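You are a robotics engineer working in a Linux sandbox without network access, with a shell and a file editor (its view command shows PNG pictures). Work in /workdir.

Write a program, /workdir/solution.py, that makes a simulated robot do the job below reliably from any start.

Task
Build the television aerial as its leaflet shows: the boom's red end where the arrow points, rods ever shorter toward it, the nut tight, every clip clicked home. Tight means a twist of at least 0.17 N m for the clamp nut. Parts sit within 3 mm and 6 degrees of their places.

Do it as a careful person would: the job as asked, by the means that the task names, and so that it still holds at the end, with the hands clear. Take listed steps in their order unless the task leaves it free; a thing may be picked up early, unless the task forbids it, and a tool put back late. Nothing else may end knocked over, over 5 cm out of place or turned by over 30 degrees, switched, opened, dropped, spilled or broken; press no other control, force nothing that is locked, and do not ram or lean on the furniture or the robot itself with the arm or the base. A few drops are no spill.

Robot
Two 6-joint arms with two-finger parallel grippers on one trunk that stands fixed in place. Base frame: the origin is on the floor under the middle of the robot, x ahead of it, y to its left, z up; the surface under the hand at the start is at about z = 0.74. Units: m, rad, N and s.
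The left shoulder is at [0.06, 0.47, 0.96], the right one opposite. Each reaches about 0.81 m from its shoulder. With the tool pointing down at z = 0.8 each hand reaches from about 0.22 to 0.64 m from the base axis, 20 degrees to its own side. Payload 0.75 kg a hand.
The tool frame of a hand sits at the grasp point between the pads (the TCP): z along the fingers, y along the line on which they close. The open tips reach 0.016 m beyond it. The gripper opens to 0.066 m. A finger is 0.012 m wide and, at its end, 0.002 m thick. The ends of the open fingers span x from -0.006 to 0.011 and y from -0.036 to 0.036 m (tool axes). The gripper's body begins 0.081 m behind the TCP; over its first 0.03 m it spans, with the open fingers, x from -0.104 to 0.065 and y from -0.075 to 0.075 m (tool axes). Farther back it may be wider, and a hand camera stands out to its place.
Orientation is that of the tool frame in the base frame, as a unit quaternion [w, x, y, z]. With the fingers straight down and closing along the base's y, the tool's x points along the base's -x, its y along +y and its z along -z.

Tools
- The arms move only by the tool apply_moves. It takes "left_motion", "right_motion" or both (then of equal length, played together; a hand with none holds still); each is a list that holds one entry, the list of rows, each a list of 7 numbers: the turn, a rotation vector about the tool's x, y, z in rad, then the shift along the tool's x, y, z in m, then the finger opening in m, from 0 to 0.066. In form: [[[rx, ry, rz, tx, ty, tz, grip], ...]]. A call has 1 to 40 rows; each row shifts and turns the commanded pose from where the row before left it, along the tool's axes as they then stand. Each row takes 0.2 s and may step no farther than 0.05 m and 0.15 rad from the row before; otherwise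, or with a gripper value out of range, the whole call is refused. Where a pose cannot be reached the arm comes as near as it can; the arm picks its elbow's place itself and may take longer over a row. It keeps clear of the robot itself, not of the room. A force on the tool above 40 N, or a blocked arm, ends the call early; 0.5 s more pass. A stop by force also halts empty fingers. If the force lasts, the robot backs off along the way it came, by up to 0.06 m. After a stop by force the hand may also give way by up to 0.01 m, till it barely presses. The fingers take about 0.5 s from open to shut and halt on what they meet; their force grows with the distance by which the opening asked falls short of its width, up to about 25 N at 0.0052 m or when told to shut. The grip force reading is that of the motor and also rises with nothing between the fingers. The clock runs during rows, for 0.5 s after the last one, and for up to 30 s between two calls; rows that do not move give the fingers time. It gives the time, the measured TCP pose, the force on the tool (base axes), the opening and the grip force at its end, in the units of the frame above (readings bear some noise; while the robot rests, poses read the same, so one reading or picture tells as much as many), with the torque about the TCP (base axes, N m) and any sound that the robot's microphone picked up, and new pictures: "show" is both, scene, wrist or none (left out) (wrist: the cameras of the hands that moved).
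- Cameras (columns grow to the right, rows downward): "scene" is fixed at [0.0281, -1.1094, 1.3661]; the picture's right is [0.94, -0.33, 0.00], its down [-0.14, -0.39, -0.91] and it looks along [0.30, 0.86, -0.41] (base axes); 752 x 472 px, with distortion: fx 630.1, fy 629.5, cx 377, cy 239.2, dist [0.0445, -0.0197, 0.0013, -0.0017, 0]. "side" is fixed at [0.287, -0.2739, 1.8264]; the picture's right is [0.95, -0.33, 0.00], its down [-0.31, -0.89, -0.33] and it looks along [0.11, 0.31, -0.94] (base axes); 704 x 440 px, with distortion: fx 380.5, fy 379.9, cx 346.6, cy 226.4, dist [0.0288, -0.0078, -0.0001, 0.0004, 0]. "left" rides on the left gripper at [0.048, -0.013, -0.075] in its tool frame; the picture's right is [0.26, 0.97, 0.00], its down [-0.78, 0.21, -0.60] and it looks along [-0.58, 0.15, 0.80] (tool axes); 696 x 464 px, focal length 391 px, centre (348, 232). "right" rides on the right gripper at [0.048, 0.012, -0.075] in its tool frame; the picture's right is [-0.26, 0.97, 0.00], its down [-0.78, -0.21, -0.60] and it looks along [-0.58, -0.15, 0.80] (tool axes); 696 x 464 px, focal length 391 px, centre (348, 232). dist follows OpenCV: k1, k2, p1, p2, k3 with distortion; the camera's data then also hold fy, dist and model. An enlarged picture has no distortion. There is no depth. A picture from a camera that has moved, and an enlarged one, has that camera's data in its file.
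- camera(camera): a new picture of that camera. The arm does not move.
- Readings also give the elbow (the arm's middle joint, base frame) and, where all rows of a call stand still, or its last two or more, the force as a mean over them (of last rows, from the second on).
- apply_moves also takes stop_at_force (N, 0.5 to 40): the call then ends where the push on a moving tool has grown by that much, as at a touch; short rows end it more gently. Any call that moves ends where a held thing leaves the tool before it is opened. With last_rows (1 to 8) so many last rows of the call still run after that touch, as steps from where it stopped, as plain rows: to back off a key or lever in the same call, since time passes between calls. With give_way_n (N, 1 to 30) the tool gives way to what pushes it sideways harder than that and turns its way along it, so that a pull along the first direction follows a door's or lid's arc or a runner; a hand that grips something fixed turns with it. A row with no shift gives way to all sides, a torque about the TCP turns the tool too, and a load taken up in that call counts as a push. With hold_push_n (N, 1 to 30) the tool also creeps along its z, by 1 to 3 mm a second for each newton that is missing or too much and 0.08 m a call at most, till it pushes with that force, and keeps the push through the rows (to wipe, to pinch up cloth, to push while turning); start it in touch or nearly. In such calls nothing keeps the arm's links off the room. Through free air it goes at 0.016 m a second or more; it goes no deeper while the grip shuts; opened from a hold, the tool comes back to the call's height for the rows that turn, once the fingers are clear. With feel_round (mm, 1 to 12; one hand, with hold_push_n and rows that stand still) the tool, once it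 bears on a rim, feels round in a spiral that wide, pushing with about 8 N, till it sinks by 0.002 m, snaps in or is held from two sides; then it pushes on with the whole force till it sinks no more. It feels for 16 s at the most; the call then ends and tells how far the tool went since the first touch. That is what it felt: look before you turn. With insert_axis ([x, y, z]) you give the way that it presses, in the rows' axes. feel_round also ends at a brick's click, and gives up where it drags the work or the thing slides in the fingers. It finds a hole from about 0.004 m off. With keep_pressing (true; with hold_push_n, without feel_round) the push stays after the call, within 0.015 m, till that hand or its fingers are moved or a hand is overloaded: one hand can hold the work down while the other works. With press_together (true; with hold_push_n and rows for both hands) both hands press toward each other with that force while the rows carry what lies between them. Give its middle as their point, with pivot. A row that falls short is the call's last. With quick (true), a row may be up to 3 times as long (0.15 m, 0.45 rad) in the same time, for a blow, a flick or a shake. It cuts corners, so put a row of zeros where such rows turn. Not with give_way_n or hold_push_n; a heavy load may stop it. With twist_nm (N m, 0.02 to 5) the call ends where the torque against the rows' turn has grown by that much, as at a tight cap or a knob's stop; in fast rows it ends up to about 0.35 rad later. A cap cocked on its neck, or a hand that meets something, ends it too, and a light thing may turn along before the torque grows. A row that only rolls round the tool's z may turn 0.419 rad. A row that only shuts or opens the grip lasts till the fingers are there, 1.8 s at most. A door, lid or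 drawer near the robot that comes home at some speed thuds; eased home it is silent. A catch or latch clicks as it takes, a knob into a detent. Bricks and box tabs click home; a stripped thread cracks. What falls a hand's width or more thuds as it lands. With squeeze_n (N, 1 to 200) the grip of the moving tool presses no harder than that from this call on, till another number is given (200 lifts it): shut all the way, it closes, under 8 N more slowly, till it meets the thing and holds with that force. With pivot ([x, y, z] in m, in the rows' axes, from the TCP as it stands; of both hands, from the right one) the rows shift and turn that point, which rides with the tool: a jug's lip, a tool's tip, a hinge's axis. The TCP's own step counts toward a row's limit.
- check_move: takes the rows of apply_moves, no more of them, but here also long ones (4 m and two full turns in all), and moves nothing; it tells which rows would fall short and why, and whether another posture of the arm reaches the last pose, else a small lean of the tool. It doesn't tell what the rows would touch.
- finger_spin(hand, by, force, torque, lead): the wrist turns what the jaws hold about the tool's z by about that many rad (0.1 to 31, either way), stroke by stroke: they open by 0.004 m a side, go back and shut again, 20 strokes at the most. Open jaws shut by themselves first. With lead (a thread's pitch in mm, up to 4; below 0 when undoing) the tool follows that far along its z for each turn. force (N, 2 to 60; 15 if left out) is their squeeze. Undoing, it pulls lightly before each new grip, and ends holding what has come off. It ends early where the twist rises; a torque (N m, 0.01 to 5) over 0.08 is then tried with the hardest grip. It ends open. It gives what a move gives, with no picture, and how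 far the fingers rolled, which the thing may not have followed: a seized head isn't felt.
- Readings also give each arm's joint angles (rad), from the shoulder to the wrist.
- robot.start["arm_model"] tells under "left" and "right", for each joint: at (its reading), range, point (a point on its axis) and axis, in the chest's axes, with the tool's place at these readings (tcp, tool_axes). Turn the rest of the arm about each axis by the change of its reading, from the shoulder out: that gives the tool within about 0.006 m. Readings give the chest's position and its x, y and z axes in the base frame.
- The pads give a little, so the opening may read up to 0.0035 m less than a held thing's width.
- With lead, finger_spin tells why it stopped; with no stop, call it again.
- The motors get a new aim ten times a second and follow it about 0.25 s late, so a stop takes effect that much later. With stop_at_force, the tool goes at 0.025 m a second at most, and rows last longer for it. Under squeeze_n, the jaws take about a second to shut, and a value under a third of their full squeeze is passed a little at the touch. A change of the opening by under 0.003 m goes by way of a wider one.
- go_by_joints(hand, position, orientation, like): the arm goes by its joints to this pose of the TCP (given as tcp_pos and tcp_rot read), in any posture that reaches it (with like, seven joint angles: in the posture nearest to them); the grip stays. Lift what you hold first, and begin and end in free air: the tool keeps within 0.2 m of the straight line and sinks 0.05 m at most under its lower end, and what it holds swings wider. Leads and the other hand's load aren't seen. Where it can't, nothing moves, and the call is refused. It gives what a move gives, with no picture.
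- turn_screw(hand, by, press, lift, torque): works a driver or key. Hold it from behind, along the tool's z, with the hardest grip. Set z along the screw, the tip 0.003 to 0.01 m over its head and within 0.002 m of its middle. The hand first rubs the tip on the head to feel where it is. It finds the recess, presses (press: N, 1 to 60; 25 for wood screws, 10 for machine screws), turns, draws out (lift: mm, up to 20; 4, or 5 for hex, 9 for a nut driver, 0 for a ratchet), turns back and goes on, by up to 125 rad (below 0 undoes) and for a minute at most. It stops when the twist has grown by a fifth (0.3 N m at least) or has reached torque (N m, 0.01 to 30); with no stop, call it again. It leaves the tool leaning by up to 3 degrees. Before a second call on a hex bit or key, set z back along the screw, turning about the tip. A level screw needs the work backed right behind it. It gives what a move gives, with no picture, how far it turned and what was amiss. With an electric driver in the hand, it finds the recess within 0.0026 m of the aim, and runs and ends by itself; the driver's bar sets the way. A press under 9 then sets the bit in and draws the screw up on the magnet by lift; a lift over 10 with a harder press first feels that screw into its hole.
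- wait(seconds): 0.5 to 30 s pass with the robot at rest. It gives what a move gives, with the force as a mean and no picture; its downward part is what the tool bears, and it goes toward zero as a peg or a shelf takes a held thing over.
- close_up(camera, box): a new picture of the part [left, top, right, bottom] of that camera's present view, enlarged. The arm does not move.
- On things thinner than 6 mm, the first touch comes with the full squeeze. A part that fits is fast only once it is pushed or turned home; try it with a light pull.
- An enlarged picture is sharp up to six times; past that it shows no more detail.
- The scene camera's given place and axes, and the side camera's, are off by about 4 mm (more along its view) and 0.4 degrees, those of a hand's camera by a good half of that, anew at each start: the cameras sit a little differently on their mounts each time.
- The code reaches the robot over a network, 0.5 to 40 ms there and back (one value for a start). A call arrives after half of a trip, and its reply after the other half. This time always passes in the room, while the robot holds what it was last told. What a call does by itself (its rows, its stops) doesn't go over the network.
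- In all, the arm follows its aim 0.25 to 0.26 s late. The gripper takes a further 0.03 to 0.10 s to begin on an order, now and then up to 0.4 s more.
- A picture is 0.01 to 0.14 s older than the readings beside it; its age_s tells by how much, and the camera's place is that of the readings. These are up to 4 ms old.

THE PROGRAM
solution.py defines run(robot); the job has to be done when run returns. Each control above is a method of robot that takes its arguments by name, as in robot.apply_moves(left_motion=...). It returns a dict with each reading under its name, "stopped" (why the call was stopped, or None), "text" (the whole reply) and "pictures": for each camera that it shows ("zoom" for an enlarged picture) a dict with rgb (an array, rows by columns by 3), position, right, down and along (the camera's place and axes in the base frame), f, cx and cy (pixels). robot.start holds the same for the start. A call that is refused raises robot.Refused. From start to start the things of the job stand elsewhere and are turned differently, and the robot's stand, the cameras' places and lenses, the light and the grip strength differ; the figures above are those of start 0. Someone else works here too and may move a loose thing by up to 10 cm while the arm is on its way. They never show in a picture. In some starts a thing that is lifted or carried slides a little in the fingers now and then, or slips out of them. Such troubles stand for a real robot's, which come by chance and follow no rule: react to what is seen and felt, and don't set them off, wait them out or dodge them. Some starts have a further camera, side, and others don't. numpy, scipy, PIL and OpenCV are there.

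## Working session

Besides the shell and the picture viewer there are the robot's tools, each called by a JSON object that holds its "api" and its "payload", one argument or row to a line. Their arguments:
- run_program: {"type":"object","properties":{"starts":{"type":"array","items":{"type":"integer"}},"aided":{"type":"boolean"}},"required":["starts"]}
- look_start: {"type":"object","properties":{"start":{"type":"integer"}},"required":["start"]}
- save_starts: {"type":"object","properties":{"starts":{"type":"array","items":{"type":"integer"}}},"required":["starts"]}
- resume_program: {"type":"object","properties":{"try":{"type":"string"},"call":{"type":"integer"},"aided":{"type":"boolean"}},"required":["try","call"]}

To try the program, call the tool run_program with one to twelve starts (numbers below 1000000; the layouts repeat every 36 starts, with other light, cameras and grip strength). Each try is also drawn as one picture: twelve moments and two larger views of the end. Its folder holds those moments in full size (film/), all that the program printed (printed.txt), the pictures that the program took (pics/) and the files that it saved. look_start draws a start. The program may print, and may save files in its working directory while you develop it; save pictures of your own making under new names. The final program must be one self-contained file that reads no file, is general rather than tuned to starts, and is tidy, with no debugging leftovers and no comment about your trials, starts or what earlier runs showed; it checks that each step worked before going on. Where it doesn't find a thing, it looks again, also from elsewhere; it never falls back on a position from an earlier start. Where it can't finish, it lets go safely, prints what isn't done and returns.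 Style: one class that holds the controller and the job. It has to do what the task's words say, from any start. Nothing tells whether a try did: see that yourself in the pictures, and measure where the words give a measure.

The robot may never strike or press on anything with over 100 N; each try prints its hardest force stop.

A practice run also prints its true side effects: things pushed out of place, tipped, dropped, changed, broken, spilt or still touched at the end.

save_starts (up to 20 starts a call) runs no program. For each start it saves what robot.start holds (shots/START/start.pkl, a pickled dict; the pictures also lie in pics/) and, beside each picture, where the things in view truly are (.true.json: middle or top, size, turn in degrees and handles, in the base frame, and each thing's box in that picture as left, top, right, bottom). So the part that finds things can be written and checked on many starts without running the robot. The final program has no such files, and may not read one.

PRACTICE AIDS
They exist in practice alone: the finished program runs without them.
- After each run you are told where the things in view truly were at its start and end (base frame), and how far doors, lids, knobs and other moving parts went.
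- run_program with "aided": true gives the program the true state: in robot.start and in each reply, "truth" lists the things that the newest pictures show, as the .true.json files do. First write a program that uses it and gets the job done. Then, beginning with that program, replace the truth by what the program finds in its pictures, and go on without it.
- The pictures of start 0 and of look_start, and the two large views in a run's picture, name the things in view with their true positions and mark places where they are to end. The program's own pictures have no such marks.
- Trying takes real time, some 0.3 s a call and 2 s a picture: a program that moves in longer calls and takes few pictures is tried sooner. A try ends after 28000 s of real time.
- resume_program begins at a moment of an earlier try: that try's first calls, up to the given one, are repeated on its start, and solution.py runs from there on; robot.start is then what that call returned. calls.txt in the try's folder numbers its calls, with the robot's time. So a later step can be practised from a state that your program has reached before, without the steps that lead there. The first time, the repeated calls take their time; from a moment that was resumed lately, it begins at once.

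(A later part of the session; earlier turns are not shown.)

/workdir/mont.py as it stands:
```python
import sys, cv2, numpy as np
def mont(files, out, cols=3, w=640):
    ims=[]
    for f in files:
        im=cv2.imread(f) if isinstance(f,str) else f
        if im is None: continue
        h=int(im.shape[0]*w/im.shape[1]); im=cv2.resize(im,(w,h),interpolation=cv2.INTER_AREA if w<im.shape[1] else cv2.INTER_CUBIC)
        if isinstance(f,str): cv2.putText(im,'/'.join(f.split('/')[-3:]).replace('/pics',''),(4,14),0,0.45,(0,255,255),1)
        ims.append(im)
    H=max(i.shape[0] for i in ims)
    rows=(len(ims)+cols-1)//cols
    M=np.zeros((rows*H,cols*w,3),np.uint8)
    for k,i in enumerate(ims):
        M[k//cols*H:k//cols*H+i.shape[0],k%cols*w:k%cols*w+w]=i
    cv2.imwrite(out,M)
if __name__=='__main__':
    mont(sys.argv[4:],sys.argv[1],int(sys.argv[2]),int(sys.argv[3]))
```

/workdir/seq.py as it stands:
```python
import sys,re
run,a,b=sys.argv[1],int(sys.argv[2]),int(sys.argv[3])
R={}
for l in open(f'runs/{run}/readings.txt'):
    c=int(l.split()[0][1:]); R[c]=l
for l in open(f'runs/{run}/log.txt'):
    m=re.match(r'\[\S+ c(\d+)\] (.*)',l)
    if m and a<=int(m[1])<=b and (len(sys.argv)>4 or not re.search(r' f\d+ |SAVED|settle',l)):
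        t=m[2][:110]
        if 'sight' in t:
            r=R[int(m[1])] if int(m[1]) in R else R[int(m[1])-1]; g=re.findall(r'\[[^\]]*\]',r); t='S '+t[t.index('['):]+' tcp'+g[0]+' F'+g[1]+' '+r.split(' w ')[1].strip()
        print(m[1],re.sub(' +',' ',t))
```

View /workdir/tmp/m.png

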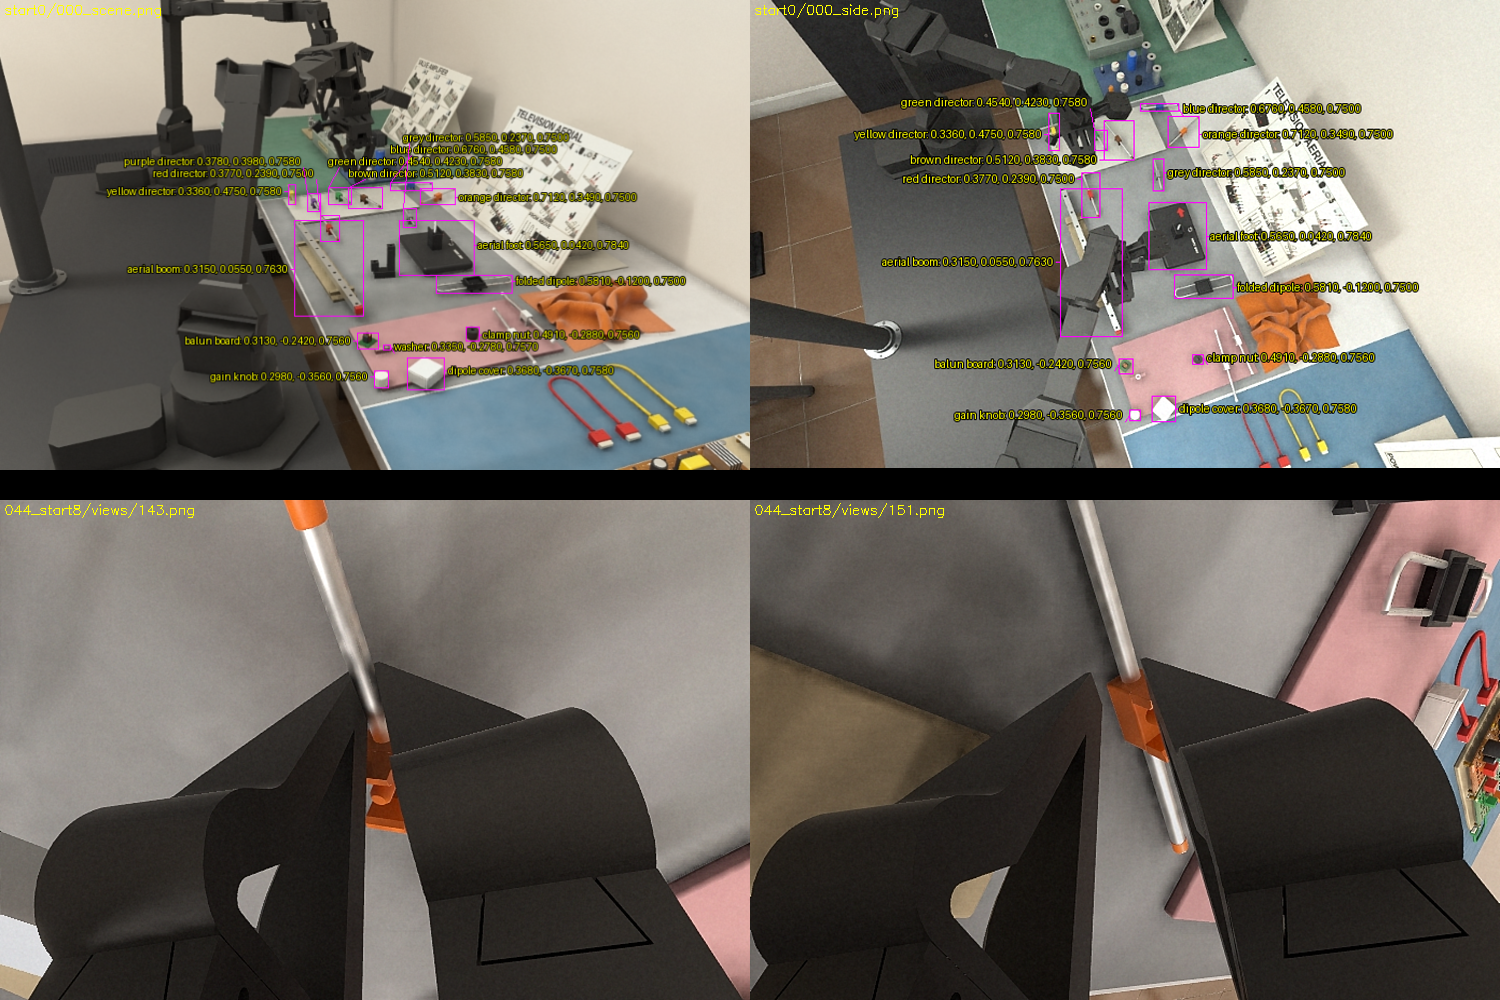

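```bash
cd /workdir; export OMP_NUM_THREADS=1; python3 seq.py 044_start10 538 563 all | grep -v "settle\|off" | cut -c1-150; python3 seq.py 044_start4 560 620 all | grep -v "settle\|off\| hold " | cut -c1-150
```

```text
540  f304 track foot v [212] 0.68 of 637 [-0.4 0.2 0.9 4.1 0.5 4.1]
540  f305 check cover v [212] 0.88 of 131 [-0. -0.1 -0. -6.3 -0.5 -3.3]
540 DONE cover
540 SAVED real 1225 cpu 74 MB 511
540 seat bracket right 0.434 [ 0.6 0.4 -100. ]
541  f306 track bracket v [213] 0.68 of 348 [-0.5 -0.1 -0.8 1.1 3.4 0.8]
542  f307 track bracket v [213, 214] 0.59 of 556 [-0.1 0. -0.4 -2.6 0.5 0.3]
544 gripped bracket 22 23 26.3
545  f308 hold bracket v [215] 0.57 of 615 [ 0.3 0.6 -0.1 8.7 6. 12.8]
547  f309 hold bracket v [216] 0.63 of 618 [ 0.1 0. -0.2 0.6 -4. -0.1]
547  f310 track foot v [216] 0.56 of 280 [ 0. -0.7 -0.5 -2.7 2.8 -4.2]
547 S [ 1. -2. 32. -4.3 -8.2 4.7] tcp[ 423.8 -319. 866.8] F[2.6 0.1 4. ] 22.0 26
549  f311 hold bracket v [217] 0.64 of 619 [-0.1 -0. 0. 0.1 0. 0.7]
549  f312 track foot v [216, 217] 0.46 of 285 [-0.4 1. -1.1 2.1 2. 2.4]
549 S [-1.2 -0.5 18.3 0.8 2.6 -6.7] tcp[ 422.7 -320.3 851.5] F[ 2.3 -1.2 4.3] 22.0 26
551  f313 hold bracket v [218] 0.62 of 616 [ 0. 0. 0. -0.4 1.1 -0.1]
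551  f314 track foot v [217, 218] 0.28 of 258 [-0.3 1.3 -0.3 5.6 2.2 6.7]
551 TROUBLE the foot is not where it was
551 SAVED real 1250 cpu 75 MB 511
558  f315 track bracket v [219] 0.72 of 325 [0.7 0.6 0.4 2.2 0.5 4.1]
563  f316 find foot v [223, 224] 0.59 of 1733 [0.]
563 SAVED real 1311 cpu 92 MB 511
563 seat bracket right 0.507 [ 0.6 -13. -99.1]
560  f296 track foot v [208, 209] 0.46 of 395 [ 0.4 0.6 0.1 0.3 1.5 -1.1]
560 S [-0.2 -0.6 11.2 -2.4 20.1 0.6] tcp[ 431. -306. 840.9] F[ 1.7 -1.6 3.6] 22.1 33
562  slid bracket 0.584 0.659
562  f298 track foot v [209, 210] 0.38 of 346 [ 0.7 3.5 -1.3 -3.3 2.6 2. ]
562 S [-4.2 1.2 1.4 2. -1.2 -8.1] tcp[ 430.2 -306.6 830.4] F[-1.3 -1.1 5.4] 22.1 32
565  f300 track foot v [210, 211] 0.40 of 409 [-0.3 1.1 0.3 1.9 -5.1 0.1]
565 S [-0.7 0.2 17.1 9.5 0.1 -1.6] tcp[ 431. -302.5 846. ] F[ 2.1 -0.9 4.8] 22.1 33
567  f302 track foot v [211, 212] 0.39 of 389 [ 0.5 1.7 -0.8 2.2 7. -0.4]
567 S [ 1.2 0.4 7.9 -14.9 -4.1 -2.6] tcp[ 431.5 -298.9 835.7] F[-2.1 -3.7 12.7] 22.1 33
569  f304 track foot v [212, 213] 0.31 of 390 [-0.1 -0.2 0.9 6.7 -2.7 1.2]
569 TROUBLE the foot is not where it was
569 SAVED real 1373 cpu 77 MB 504
576  f305 track bracket v [214] 0.75 of 375 [ 0.2 1.1 0.1 -3.3 -8.2 -3.5]
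581  f306 find foot v [218, 219] 0.66 of 1657 [0.]
581 SAVED real 1426 cpu 93 MB 504
581 seat bracket right 12.5 [ 2.8 50.2 -86.5]
582  f307 track bracket v [220] 0.75 of 383 [-0.2 -0.1 -3. -0.4 0.9 -2. ]
583  f308 track bracket v [220, 221] 0.63 of 542 [-0.5 0.2 -0. 3.3 6.7 3.9]
588 gripped bracket 21.7 23 33.3
591  f311 track foot v [223] 0.50 of 506 [ 2. -0.8 1.2 2.7 -4.3 -3.9]
591 S [ 0.5 -0.1 31.7 0.7 11.8 8.9] tcp[ 430.7 -304.4 864.3] F[ 2.2 -0.6 4.5] 21.7 34
593  f313 track foot v [223, 224] 0.52 of 393 [-0.2 0.7 -0.2 1.1 -0.4 0.5]
593 S [-2.4 -0.3 17.2 -0.9 3. 4.4] tcp[ 430.4 -307. 849.3] F[2.5 0.9 4.2] 21.7 34
595  f315 track foot v [224, 225] 0.49 of 392 [ 0.1 0.1 0.1 -0. -0.2 0.9]
595 S [-1.8 0.3 14.4 -0.8 3.3 1.1] tcp[ 430.2 -306.2 846.7] F[ 1.9 -0.6 4.7] 21.7 32
597  f317 track foot v [225, 226] 0.43 of 389 [-0.2 1.3 -0.3 1.2 0.7 0.1]
597 S [-1.5 0.5 11.8 -0.6 -0.2 3. ] tcp[ 429.7 -304.9 843.6] F[-8.2 -2. 2.7] 21.7 33
599  f319 track foot v [226, 227] 0.41 of 365 [ 1. 3.4 -1.5 -1.7 4.2 4.1]
599 S [ -4.5 1.5 2.3 -11.5 -1.7 -3.7] tcp[ 430.4 -304.3 832.9] F[ 0.8 -3.5 6.3] 21.7 34
602  f321 track foot v [227, 228] 0.43 of 393 [-0.7 -0.8 0.4 2. -1.5 -4.4]
602 S [-0.8 -1. 16.8 0.1 3.9 9.5] tcp[ 432. -301.6 847.5] F[1.2 1. 5.1] 21.7 33
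604  f323 track foot v [228, 229] 0.41 of 388 [1. 1.3 0.1 3.9 0.6 4.6]
604 S [ 0.5 0.2 7.7 -6.1 1.4 -6.1] tcp[ 432.6 -299.4 837.7] F[-5.9 -6.8 17.4] 21.7 33
606  f325 track foot v [229, 230] 0.20 of 370 [-0.3 2. -1.1 -7.5 -4.2 4.7]
606 TROUBLE the foot is not where it was
606 SAVED real 1486 cpu 97 MB 504
613  f326 track bracket v [231] 0.75 of 341 [ 0.4 1. 0.2 -1. -8. 4.4]
618  f327 find foot v [235, 236] 0.65 of 1655 [0.]
618 SAVED real 1527 cpu 112 MB 505
618 seat bracket right 13.7 [ 2.1 50.2 -86.5]
619  f328 track bracket v [237] 0.72 of 395 [-0.5 0.6 -2.8 -1.2 3.4 0.5]
620  f329 track bracket v [237, 238] 0.64 of 542 [-0.5 -0. -0.1 2.8 5.7 3.2]
```

```bash
cd /workdir; export OMP_NUM_THREADS=1; python3 off.py 044_start10 f310 f314; cp tmp/m.png tmp/m1.png; python3 off.py 044_start4 f298 f325; python3 -c "
import cv2,numpy as np
cv2.imwrite('tmp/m.png',np.vstack([cv2.imread('tmp/m1.png'),cv2.imread('tmp/m.png')]))"
```

```text
(no output)
```

View /workdir/tmp/m.png

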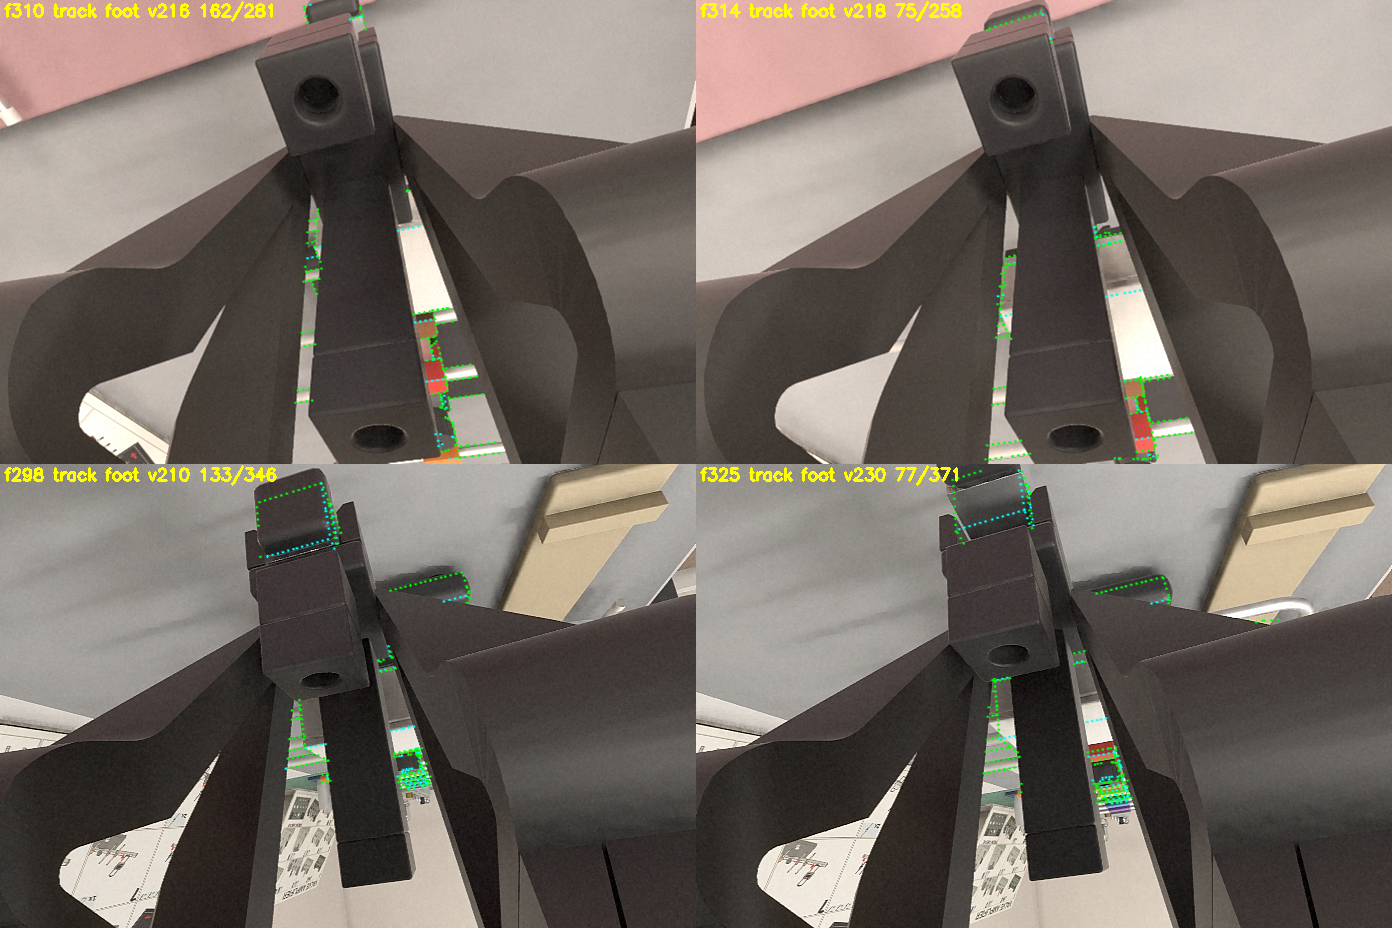

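```bash
cd /workdir && wc -l src/*.py && cat src/00_head.py src/08_gripper.py
```

```text
   174 src/00_head.py
   156 src/05_shapes.py
    32 src/08_gripper.py
   226 src/10_parts.py
    26 src/30_class.py
   144 src/40_motion.py
   140 src/50_survey.py
   129 src/55_fit.py
   228 src/57_find.py
    84 src/58_search.py
   295 src/60_plan.py
   105 src/65_foot.py
   325 src/70_handle.py
   100 src/80_job.py
  2164 total
"""Builds the television aerial as its leaflet shows.

The arms calibrate themselves on a survey with the hand cameras. Each part is
then found by fitting a model of it to the pictures, gripped, measured again in
the fingers, steered to its seat by sight, pressed home and checked.
"""
import re
from contextlib import contextmanager
from functools import partial
from types import SimpleNamespace as Record

import cv2
import numpy as np
from scipy.sparse import csr_matrix
from scipy.spatial.transform import Rotation

MM = 0.001
X, Y, Z = np.eye(3)


# ---------------------------------------------------------------- geometry

def turn(vector):
    """Rotation matrix of a rotation vector."""
    return cv2.Rodrigues(np.asarray(vector, float))[0]


def turn_vector(matrix):
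    return Rotation.from_matrix(matrix[:3, :3]).as_rotvec()


def frame(position=(0, 0, 0), axes=np.eye(3)):
    pose = np.eye(4)
    pose[:3, :3], pose[:3, 3] = axes, position
    return pose


def inverse(pose):
    return frame(-pose[:3, :3].T @ pose[:3, 3], pose[:3, :3].T)


def apply(pose, points):
    return np.asarray(points) @ pose[:3, :3].T + pose[:3, 3]


def apply_each(poses, points):
    return points @ np.swapaxes(poses[..., :3, :3], -1, -2) + poses[..., None, :3, 3]


def shifted(pose, shift):
    return frame(pose[:3, 3] + shift, pose[:3, :3])


def nudged(pose, step):
    """The pose shifted by step[:3] and turned about its origin by step[3:]."""
    return frame(pose[:3, 3] + step[:3], turn(step[3:]) @ pose[:3, :3])


def difference(goal, pose):
    """The step that nudges the pose to the goal."""
    return np.r_[goal[:3, 3] - pose[:3, 3], turn_vector(goal[:3, :3] @ pose[:3, :3].T)]


def unit(vectors):
    return vectors / np.maximum(np.linalg.norm(vectors, axis=-1, keepdims=True), 1e-12)


def weight_of(shift, angle):
    """The weight of a pose that is known to within these spreads, each one number or three."""
    return np.diag(np.r_[np.broadcast_to(shift, 3), np.broadcast_to(angle, 3)] ** -2.0)


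def weight_at(weight, pivot, pose):
    """A weight that is given in the pivot's frame, restated for steps that nudge the pose."""
    back = pivot[:3, :3].T
    lever = np.cross(np.eye(3), pivot[:3, 3] - pose[:3, 3]).T
    change = np.block([[back, back @ lever], [np.zeros((3, 3)), back]])
    return change.T @ weight @ change


def heading(pose):
    return np.arctan2(pose[..., 1, 0] - pose[..., 0, 1], pose[..., 0, 0] + pose[..., 1, 1])


def tilt(pose):
    return np.arccos(np.clip(pose[..., 2, 2], -1, 1))


def upright(axis):
    """The turn that brings an axis upright."""
    across = np.cross(axis, Z) if axis[2] > -0.999 else Y
    return unit(across) * np.arccos(np.clip(axis[2], -1, 1))


def lean_of(pose):
    """The turn that would bring the pose's steepest axis upright."""
    steepest = np.argmax(np.abs(pose[2, :3]))
    return upright(pose[:3, steepest] * np.sign(pose[2, steepest]))


def wrap(angle):
    return (angle + np.pi) % (2 * np.pi) - np.pi


# --------------------------------------------------------------- the robot

HANDS = ("left", "right")
OPEN = 0.066
DOWN = np.diag([-1.0, 1.0, -1.0])
UPPER_ARM = np.array([0.05955, 0.0, 0.3])
FOREARM, WRIST = 0.3, 0.19974
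# Near full stretch the friction of the joints reads as a great force, so the arm is kept short of it.
REACH = np.linalg.norm(UPPER_ARM) + FOREARM - 0.007
JOINT_SIGNS = {"left": np.array([-1, 1, 1, -1, 1, -1]), "right": np.ones(6)}
JOINT_LOW = np.array([-3.0, -1.75, 0.3, -1.5, 0.2, -2.98])
JOINT_HIGH = np.array([3.0, 1.21, 3.0, 1.5, 2.15, 2.98])
STIFFNESS = np.array([160.0, 265.0, 227.0, 55.0, 70.0, 10.4])
# Spread of the calibration: joint zeros, camera shift, camera turn, joint flex.
CALIBRATION_SPREAD = np.array([0.016, 0.012, 0.012, 0.05, 0.03, 0.05]
                              + [0.0002] * 3 + [0.003] * 3 + [0.001, 0.002, 0.015, 0.015])
# How far a thing may seem shifted and turned in one view, as the arm is never quite where it reads.
VIEW_SLACK = np.array([0.0006] * 3 + [0.003] * 3)


def chain(joints):
    """The tool's pose from the shoulder, and a point and axis of every joint."""
    waist = turn(Z * joints[0])
    upper = waist @ turn(Y * joints[1])
    fore = upper @ turn(Y * joints[2])
    rolled = fore @ turn(Z * joints[3])
    tool = rolled @ turn(Y * joints[4]) @ turn(Z * joints[5])
    elbow = upper @ UPPER_ARM
    wrist = elbow + fore[:, 2] * FOREARM
    points = np.array([np.zeros(3), np.zeros(3), elbow, wrist, wrist, wrist])
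    axes = np.array([Z, waist[:, 1], waist[:, 1], fore[:, 2], rolled[:, 1], tool[:, 2]])
    return frame(wrist + tool[:, 2] * WRIST, tool), points, axes


def jacobian(joints):
    tool, points, axes = chain(joints)
    return np.vstack([np.cross(axes, tool[:3, 3] - points).T, axes.T])


def gravity_load(joints):
    """Rough torque of the arm's own weight on each joint."""
    tool, points, axes = chain(joints)
    masses = ((0.65 * points[2], 0.8, 2), ((points[2] + points[3]) / 2, 0.75, 3),
              (points[3] + 0.09 * tool[:3, 2], 0.85, 6))
    load = np.zeros(6)
    for centre, mass, count in masses:
        lever = centre - points[:count]
        load[:count] += 9.81 * mass * (lever[:, 0] * axes[:count, 1] - lever[:, 1] * axes[:count, 0])
    return load


def solve_joints(position, axes):
    """Elbow-up joint angles for tool poses from the shoulder, or as near as the arm gets."""
    wrist = position - axes[..., 2] * WRIST
    upper, offset = np.linalg.norm(UPPER_ARM), np.arctan2(UPPER_ARM[0], UPPER_ARM[2])
    distance = np.clip(np.linalg.norm(wrist, axis=-1), 0.05, REACH + 0.002)
    bend = np.arccos((distance ** 2 - upper ** 2 - FOREARM ** 2) / (2 * upper * FOREARM))
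    waist = np.arctan2(wrist[..., 1], wrist[..., 0])
    shoulder = (np.arctan2(np.hypot(wrist[..., 0], wrist[..., 1]), wrist[..., 2]) - offset
                - np.arctan2(FOREARM * np.sin(bend), upper + FOREARM * np.cos(bend)))
    fore = Rotation.from_euler("ZY", np.stack([waist, shoulder + bend + offset], -1)).as_matrix()
    rest = np.swapaxes(fore, -1, -2) @ axes
    return np.stack([waist, shoulder, bend + offset, np.arctan2(rest[..., 1, 2], rest[..., 0, 2]),
                     tilt(rest), np.arctan2(rest[..., 2, 1], -rest[..., 2, 0])], -1)


def dead_band(joints):
    """How far each motor's aim is from its joint while that turns backward, and forward."""
    load = abs(gravity_load(joints)[1])
    return np.array([[-2, -12 - 4.2 * load, -11, -2, -4, -2.5], [2, -0.8 * load, 0, 2, 2, 2]]) * 0.001


def finger_pieces(side, gap=0.0):
    """A finger's blade, base and knuckle, in the tool's axes."""
    def section(x0, x1, y0, y1, z):
        return [(x, side * (y + gap / 2), z) for x, y in ((x0, y0), (x1, y0), (x1, y1), (x0, y1))]

    waist = section(-21.3, 18.4, 5.45, 26.2, -36.6)
    return (solid(section(-1.75, 8.3, 0, 1.55, 16.05), waist, "black"),
            solid(waist, section(-25, 26, 6.5, 24, -68), "black"),
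            prism(circle(19, (18.4, -50), 16), 1, (side * (5.3 + gap / 2), side * (24 + gap / 2)), "black"))


FINGERS = {side: shape_of(*finger_pieces(side)) for side in (-1, 1)}
PAD_MIDDLE, FINGER_END = 0.0033, 0.016
# The rail, the motor, the camera and the housing opposite it.
PALM = shape_of(block(50, 150, (-105, -78), "black"), block(70, 70, (-200, -105), "black"),
                block((25, 66), 56, (-100, -66), "black"), block((-106, -25), 60, (-150, -100), "black"))


def lowest_of_hand(tools, openings):
    """The heights of the lowest points of the fingers and of the palm, at each of these tool poses."""
    ups, heights = tools[..., 2, :3], tools[..., 2, 3]
    lower = np.stack([ups[..., 0], -np.abs(ups[..., 1]), ups[..., 2]], -1)
    fingers = (lower @ np.vstack(FINGERS[1].corners[:2]).T).min(-1) + lower[..., 1] * openings / 2
    return heights + fingers, heights + (ups @ np.vstack(PALM.corners).T).min(-1)


def clears_trunk(tools):
    """Whether the wrist, the camera and the housing keep off the robot's trunk, at each of these tool poses."""
    points = apply_each(tools, np.array([(0, 0, -WRIST), (0.06, 0, -0.09), (-0.106, 0, -0.125)]))
    return np.all((points[..., 0] > 0.175) | (np.abs(points[..., 1]) > 0.27), -1)
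```

```bash
cd /workdir && cat src/10_parts.py src/30_class.py
```

```text
# --------------------------------------------------------------- the parts
# Each part is drawn upright, with its origin at the middle of its underside and x along the boom.

BOOM_HOLES = {"bracket": -191, "dipole": -137, "brown": -91.3, "red": -46.3, "nut": 0, "orange": 42,
              "yellow": 75, "green": 108, "blue": 141, "purple": 174, "grey": 207}
DIRECTOR_LENGTHS = {"red": 149, "brown": 156, "orange": 142, "yellow": 135, "green": 128, "blue": 121,
                    "purple": 114, "grey": 107}
HALF_TURNS = (0, np.pi)
ANY_TURN = np.radians(np.arange(0, 360, 20))
TIPS = [axis * angle for axis in (X, -X, Y, -Y) for angle in (0.11, 0.22)]
# The nut slides down its stud until it is this far over the washer; from there on it is screwed.
THREAD, PITCH, STROKE = 0.0065, 0.001, 5.4
# The reading of torque at which the nut is tight, with the wrist's friction in it and some to spare.
TIGHT = 0.25


def clip_pieces(length, paint):
    """The two legs and the peg with which a part clips onto the boom."""
    legs = [prism(np.multiply([(9.4, 0), (11.55, 0), (11.55, 9.1), (7.8, 9.1), (7.8, 1.5)], (side, 1)),
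                  0, both(length), paint, 0.15) for side in (-1, 1)]
    return [*legs, prism(circle(6, count=12), 2, (3, 9.1), paint)]


def rod_pieces(length, paint):
    end = length / 2
    return [block(12.05, 23.1, (9.1, 20.9), paint, 0.7), *clip_pieces(12.1, paint),
            tube((0, 5.7 - end, 15), (0, end - 5.7, 15), 5.9, "rod"),
            *[tube((0, side * (end - 5.7), 15), (0, side * end, 15), 6.4, paint) for side in (-1, 1)]]


def foot_pieces():
    wall = [(8, 59), (12, 59), (12, 66), (9.6, 66), (8, 64.4)]
    arrow = [(44.7, -4.8), (58.3, -4.8), (58.3, -12.5), (73.2, 0), (58.3, 12.5), (58.3, 4.8), (44.7, 4.8)]
    tip = [np.c_[circle(diameter, count=12), [height] * 12] for diameter, height in ((6, 87), (4.6, 88))]
    return [block(179.4, 113.2, (3, 20.9), "black", 6), block(32, 23.7, (20.9, 59), "black", 0.5),
            *[prism(np.multiply(wall, (side, 1)), 0, both(32), "black") for side in (-1, 1)],
            prism(circle(6, count=12), 2, (59, 87), "metal"), solid(*tip, "metal"),
            prism(circle(11.2, (0, -40.1), 6), 2, (20.9, 23.4), "metal"),
            prism(circle(5.1, (0, -40.1), 12), 2, (23.4, 35.3), "metal"),
            mark(np.add(arrow, (0, -32.3)), 21.1, "red")]


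def boom_pieces():
    return [block((-211, 214), 15.1, (0, 15.1), "metal", 0.1), block((214, 224), 14.6, (0.2, 14.8), "red", 0.7),
            block((-217, -211), 14.6, (0.2, 14.8), "black", 0.7),
            *[mark(circle(6.6, (x, 0), 12), height, "metal", facing)
              for x in BOOM_HOLES.values() for height, facing in ((15.1, 1), (0, -1))]]


def dipole_pieces():
    bend = [(12 * np.cos(angle), 68 + 12 * np.sin(angle), 11) for angle in np.linspace(0, np.pi, 6)]
    loop = [(12, -21, 11), (12, -80, 11), (-2, -80, 11), (-12, -71, 11), (-12, -21, 11)]
    wires = ([(12, 21, 11), *bend, (-12, 21, 11)], loop)
    return [block(39, 42.9, (9.1, 13), "black", 0.6), *clip_pieces(27, "black"),
            *[block((side * 12.9, side * 16), 35.9, (13, 19.9), "black", 0.6) for side in (-1, 1)],
            *[block(25.8, (side * 14.9, side * 18), (13, 19.9), "black", 0.6) for side in (-1, 1)],
            *[tube(start, end, 3.9, "rod") for wire in wires for start, end in zip(wire, wire[1:])]]


def bracket_pieces():
    posts = ((14, 71), (-20, 35))
    return [block(43.8, 22.9, (9.1, 15), "black", 0.6), *clip_pieces(43.8, "black"),
            *[block((x - 7.85, x + 7.85), 14.9, (15, top), "black", 0.4) for x, top in posts],
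            *[mark(circle(7.2, (x, 0), 12), top, "black") for x, top in posts]]


def balun_pieces():
    return [block(24.2, 28.2, (0, 1.5), "board", 0.1), block(12, 14, (1.5, 15.6), "black", 2),
            *[block(13, (y - 0.45, y + 0.45), (1.5, 16.1), "copper") for y in (-3, -1, 1, 3)]]


def nut_pieces():
    return [prism(circle(19.4), 2, (0, 6.3), "black"), prism(circle(21.9), 2, (6.3, 16), "black"),
            mark(circle(6.6), 16, "black"), mark(circle(6.6), 0, "black", -1)]


def grips_at(point, closing, width, around=None, depth=4.5, above=-np.inf, cost=0.0, seats=True):
    """The ways to hold a part at a point (mm): between two faces, or anywhere around an axis.

    The fingertips reach beyond the point by the depth, but stay above a height. Some grips do not serve to seat it."""
    grips = []
    for spin in np.radians((0, 180) if around is None else np.arange(0, 360, 10 + 10 * around[2])):
        across = turn((Z if closing[2] == 0 else X) * spin if around is None else around * spin) @ closing
        first = unit(np.cross(across, Z if abs(across[2]) < 0.99 else X))
        for lean in np.radians(np.arange(0, 360, 7.5)):
            forward = turn(across * lean) @ first
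            if around is None or around[2] or abs(forward @ around) < 0.6:
                axes = np.array([np.cross(across, forward), across, forward]).T
                pad = np.array([PAD_MIDDLE, 0, FINGER_END - depth * MM])
                tool = frame(np.multiply(point, MM) - axes @ pad, axes)
                tool[2, 3] += max(above * MM - lowest_of_hand(tool, 0)[0], 0)
                grips += [Record(hand=hand, tool=tool, pad=pad, width=width * MM, cost=cost, seats=seats)
                          for hand in range(len(HANDS))]
    return grips


def landmark(paint, point, size, reach=5, tries=8, on_rod=False, score=0.33):
    """The patch of paint by which a part is spotted, how far off that may be, and how many spots to try."""
    return Record(paint=list(PAINTS).index(paint), point=np.multiply(point, MM), size=size * MM, reach=reach * MM,
                  tries=tries, on_rod=on_rod, score=score)


def part_of(name, pieces, spotted_by, grips, base=None, seat=(0, 0, 0), entry=6.5, turns=(0,), sides=(),
            slants=(), clicks=True, push=12, tips=TIPS):
    """A part: how it looks and is held, where it sits on its base, and how far it slides in to get there.

    The turns about z are those that leave it the same. The sides and slants are other ways in which it can lie,
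    and the tips are tilts from which it falls upright. It is pressed home with no more than the push."""
    grips = Record(**{field: np.array([vars(grip)[field] for grip in grips]) for field in vars(grips[0])})
    return Record(name=name, pieces=pieces, shape=shape_of(*pieces), landmark=spotted_by, grips=grips, base=base,
                  seat=frame(np.multiply(seat, MM)), entry=entry * MM, turns=turns, sides=sides,
                  slants=[unit(Z + 0.55 * way) for way in slants], clicks=clicks, push=push, tips=tips,
                  pose=None, fitting=None, source=None, lost=False, shifts=0, spoiled=[], mirages=[])


def make_fixtures():
    """The things that the parts are laid out on."""
    ribs = [block(50, (y - 5, y + 5), (8, 16), "wood") for y in (-120, 120)]
    shapes = {"pink mat": shape_of(block(327, 177, (0, 8), "pink", 1), block((-144, -104), 7, (8, 16), "pink")),
              "cream mat": shape_of(block(327, 175, (0, 8), "cream", 1)),
              "cradle": shape_of(block(50, 279.5, (0, 8), "wood", 0.5), *ribs)}
    return {name: Record(name=name, shape=shape, pose=None) for name, shape in shapes.items()}


def make_parts():
    """The parts, in the order of the leaflet."""
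    def rod(name, length, paint, base, seat):
        grips = grips_at((0, 0, 17), X, 12, depth=3.5, above=13.5)
        for y in (-26, 26):
            grips += grips_at((0, y, 15), X, 6, around=Y, depth=2.5, cost=1.5, seats=False)
        spotted_by = landmark(paint, (0, 0, 14), 16, 7.5, 10, True, 0.36 if paint in ("grey", "white") else 0.25)
        return part_of(name, rod_pieces(length, paint), spotted_by, grips, base, seat, turns=HALF_TURNS, sides=(X,))

    parts = [
        part_of("foot", foot_pieces(), landmark("red", (59, -32, 21), 16, tries=12, score=0.42),
                grips_at((0, 0, 50), Y, 24, depth=7) + grips_at((0, 0, 50), X, 32, depth=7)),
        part_of("knob", [prism(circle(22.1), 2, (0, 16.1), "white", 0.8)],
                landmark("white", (0, 0, 10), 22, tries=16, score=0.5), grips_at((0, 0, 7), Y, 22, around=Z, depth=4),
                "foot", (0, -40.1, 24.3), 11.5, ANY_TURN, (X,), (X,), push=14),
        part_of("boom", boom_pieces(), landmark("red", (219, 0, 8), 12, tries=12, score=0.5),
                grips_at((0, 0, 13.5), Y, 15, depth=3.5) + grips_at((0, 0, 7.5), Z, 15, depth=1, seats=False),
                "foot", (0, 0, 59.2), 29, sides=(Y,), clicks=False, push=8, tips=(0.66 * X, -0.66 * X)),
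        part_of("washer", [prism(circle(12), 2, (0, 1.6), "metal"), mark(circle(6.6), 1.6, "metal")],
                landmark("metal", (0, 0, 1), 11, tries=40), grips_at((0, 0, 0.8), Y, 12, around=Z, depth=2.5),
                "foot", (0, 0, 74.3), 14, ANY_TURN, clicks=False, push=0),
        part_of("nut", nut_pieces(), landmark("black", (0, 0, 10), 22, score=0.45),
                grips_at((0, 0, 12), Y, 22, around=Z, depth=4),
                "foot", (0, 0, 75.9 + THREAD / MM), 5.5, ANY_TURN, (X,), (X,), clicks=False, push=6),
        *[rod(paint + " director", length, paint, "boom", (BOOM_HOLES[paint], 0, 6))
          for paint, length in DIRECTOR_LENGTHS.items()],
        part_of("dipole", dipole_pieces(), landmark("black", (0, 0, 14), 40, score=0.4),
                grips_at((0, 0, 11), Y, 43, depth=4) + grips_at((0, 0, 11.5), X, 39, depth=2.5, cost=1, seats=False),
                "boom", (BOOM_HOLES["dipole"], 0, 6)),
        part_of("balun", balun_pieces(), landmark("board", (0, 0, 2), 26, reach=7.5, score=0.2),
                grips_at((0, 0, 12.5), Y, 14, depth=4) + grips_at((0, 0, 12.5), X, 13, depth=4, cost=0.5),
                "dipole", (0, 0, 13), 7, HALF_TURNS, slants=(X, Y), clicks=False, push=4),
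        part_of("cover", [block(39, 42.9, (0, 20.8), "white", 0.7)],
                landmark("white", (0, 0, 14), 40, reach=7.5, score=0.5),
                grips_at((0, 0, 14), X, 39) + grips_at((0, 0, 14), Y, 43), "dipole", (0, 0, 13), 7, HALF_TURNS, (X, Y)),
        part_of("bracket", bracket_pieces(), landmark("black", (3, 0, 20), 28, reach=12.5, score=0.4),
                grips_at((0, 0, 12), Y, 23) + grips_at((14, 0, 45), X, 15.7, depth=3, cost=1, seats=False),
                "boom", (BOOM_HOLES["bracket"], 0, 6), sides=(Y, -Y, X)),
        rod("low reflector", 175, "white", "bracket", (-20, 0, 25.9)),
        rod("high reflector", 175, "white", "bracket", (14, 0, 61.9)),
    ]
    return {part.name: part for part in parts}


# ---------------------------------------------------------------- the bench

TABLE = 0.74
HOVER = 0.07
# How long the job may take, and how many tries in a row may fail.
TIME_ALLOWED, TRIES = 4000, 10
# The moment about its post that the foot bears before it tips.
TIPPING = 1.6
# How far the fingertips may be planned to reach below the bench, which they then graze.
GRAZE = 0.002
CELL = 0.002
BENCH = np.dstack(np.meshgrid(np.arange(0.2, 0.82, CELL), np.arange(-0.72, 0.72, CELL), 0, indexing="ij"))
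# The heights at which things lie: the bench, the mats and their ribs. What falls may also land on the foot's plate.
FLOORS, PLATE = (0, 0.008, 0.016), 0.021
# The value of an edge map where nothing can be seen: as good as a poor edge.
BLANK = 60
# Survey stations: x and sideways distance of the spot looked at, range, yaw and lean of the tool.
SURVEY = ((0.36, 0.20, 0.33, 0.3, -0.35), (0.30, 0.16, 0.28, -0.1, -0.1), (0.34, 0.02, 0.33, 0.9, -0.3),
          (0.41, 0.08, 0.28, 0.2, 0.0), (0.54, 0.02, 0.36, 0.6, -0.05), (0.60, 0.16, 0.33, -0.3, 0.05),
          (0.66, 0.30, 0.29, 0.3, 0.1), (0.62, 0.34, 0.32, 0.9, 0.0), (0.56, 0.44, 0.28, 1.5, 0.1),
          (0.56, 0.48, 0.32, -0.2, -0.15), (0.36, 0.50, 0.32, -1.2, -0.3), (0.30, 0.50, 0.28, 0.1, -0.1),
          (0.30, 0.38, 0.28, 1.0, -0.1), (0.40, 0.34, 0.30, -0.7, -0.25))

# Looks around a spot: how far beyond and beside it, and the yaw and lean of the tool.
CLOSE_LOOKS = ((0, 0, 0, -0.3), (0, 0.06, 0.8, -0.2), (0.05, 0, 0, 0.1), (0, -0.06, -0.8, -0.2), (-0.06, 0, 0.3, -0.5))
# Where the leaflet and the neighbour's instruments may stand, with y from the middle of this job's place.
SURROUNDINGS = shape_of(prism([(665, 0), (900, 0), (900, 260), (770, 260)], 1, (-250, 250), "white"),
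                        block((550, 800), (510, 800), (0, 120), "white"))


def cells_of(points):
    """The index of the bench's cells that these points lie over."""
    cells = np.round((points[..., :2] - BENCH[0, 0, :2]) / CELL).astype(int)
    return tuple(np.moveaxis(np.clip(cells, 0, np.subtract(BENCH.shape[:2], 1)), -1, 0))


def spread_over(xs, ys, yaws):
    """Level poses at all these places and headings."""
    turned = [turn(Z * yaw) for yaw in yaws]
    return np.array([frame((x, y, 0), axes) for x in xs for y in ys for axes in turned])


def glide(start, goals, count=9):
    """For each goal, level poses along the straight way to it."""
    shares = np.linspace(0, 1, count)[:, None]
    turns = wrap(heading(goals) - heading(start))[:, None, None] * shares * Z
    poses = np.tile(start, (len(goals), count, 1, 1))
    poses[..., :3, :3] = Rotation.from_rotvec(turns.reshape(-1, 3)).as_matrix().reshape(-1, count, 3, 3) @ start[:3, :3]
    poses[..., :2, 3] += shares * (goals[:, None, :2, 3] - start[:2, 3])
    return poses


def widened(cells, margin):
    """A map of the bench in which each cell has the greatest value within a margin."""
    size = 2 * round(margin / CELL) + 1
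    return cv2.dilate(np.float32(cells), cv2.getStructuringElement(cv2.MORPH_ELLIPSE, (size, size)))


class AerialBuilder:
    """The controller of both arms, and the job."""

    def __init__(self, robot):
        self.robot = robot
        self.sited, self.tight = False, False
        # The last sound of a clip, where the last one came loose, and how many have snapped in and stayed.
        self.sound, self.loose_place, self.clicks = None, np.zeros(3), 0
        self.arms = {}
        start = robot.start
        for hand in HANDS:
            w, *xyz = start[hand + "_tcp_rot"]
            tool = frame(start[hand + "_tcp_pos"], Rotation.from_quat([*xyz, w]).as_matrix())
            picture = start["pictures"].get(hand) or robot.camera(camera=hand)["pictures"][hand]
            axes = np.array([picture["right"], picture["down"], picture["along"]]).T
            camera = frame(picture["position"], Rotation.from_matrix(axes).as_matrix())
            shoulder = np.add(start["chest position"], start["arm_model"][hand]["point"][1])
            self.arms[hand] = Record(
                hand=hand, side=np.sign(shoulder[1]), shoulder=shoulder,
                mount=inverse(tool) @ camera, calibration=np.zeros(len(CALIBRATION_SPREAD)),
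                slack=np.zeros(6), opening=OPEN, held=None, parked=False, cast=np.ones(3))
        self.parts, self.fixtures = make_parts(), make_fixtures()
        self.table, self.station = TABLE, 0.0
        self.read(start)
```

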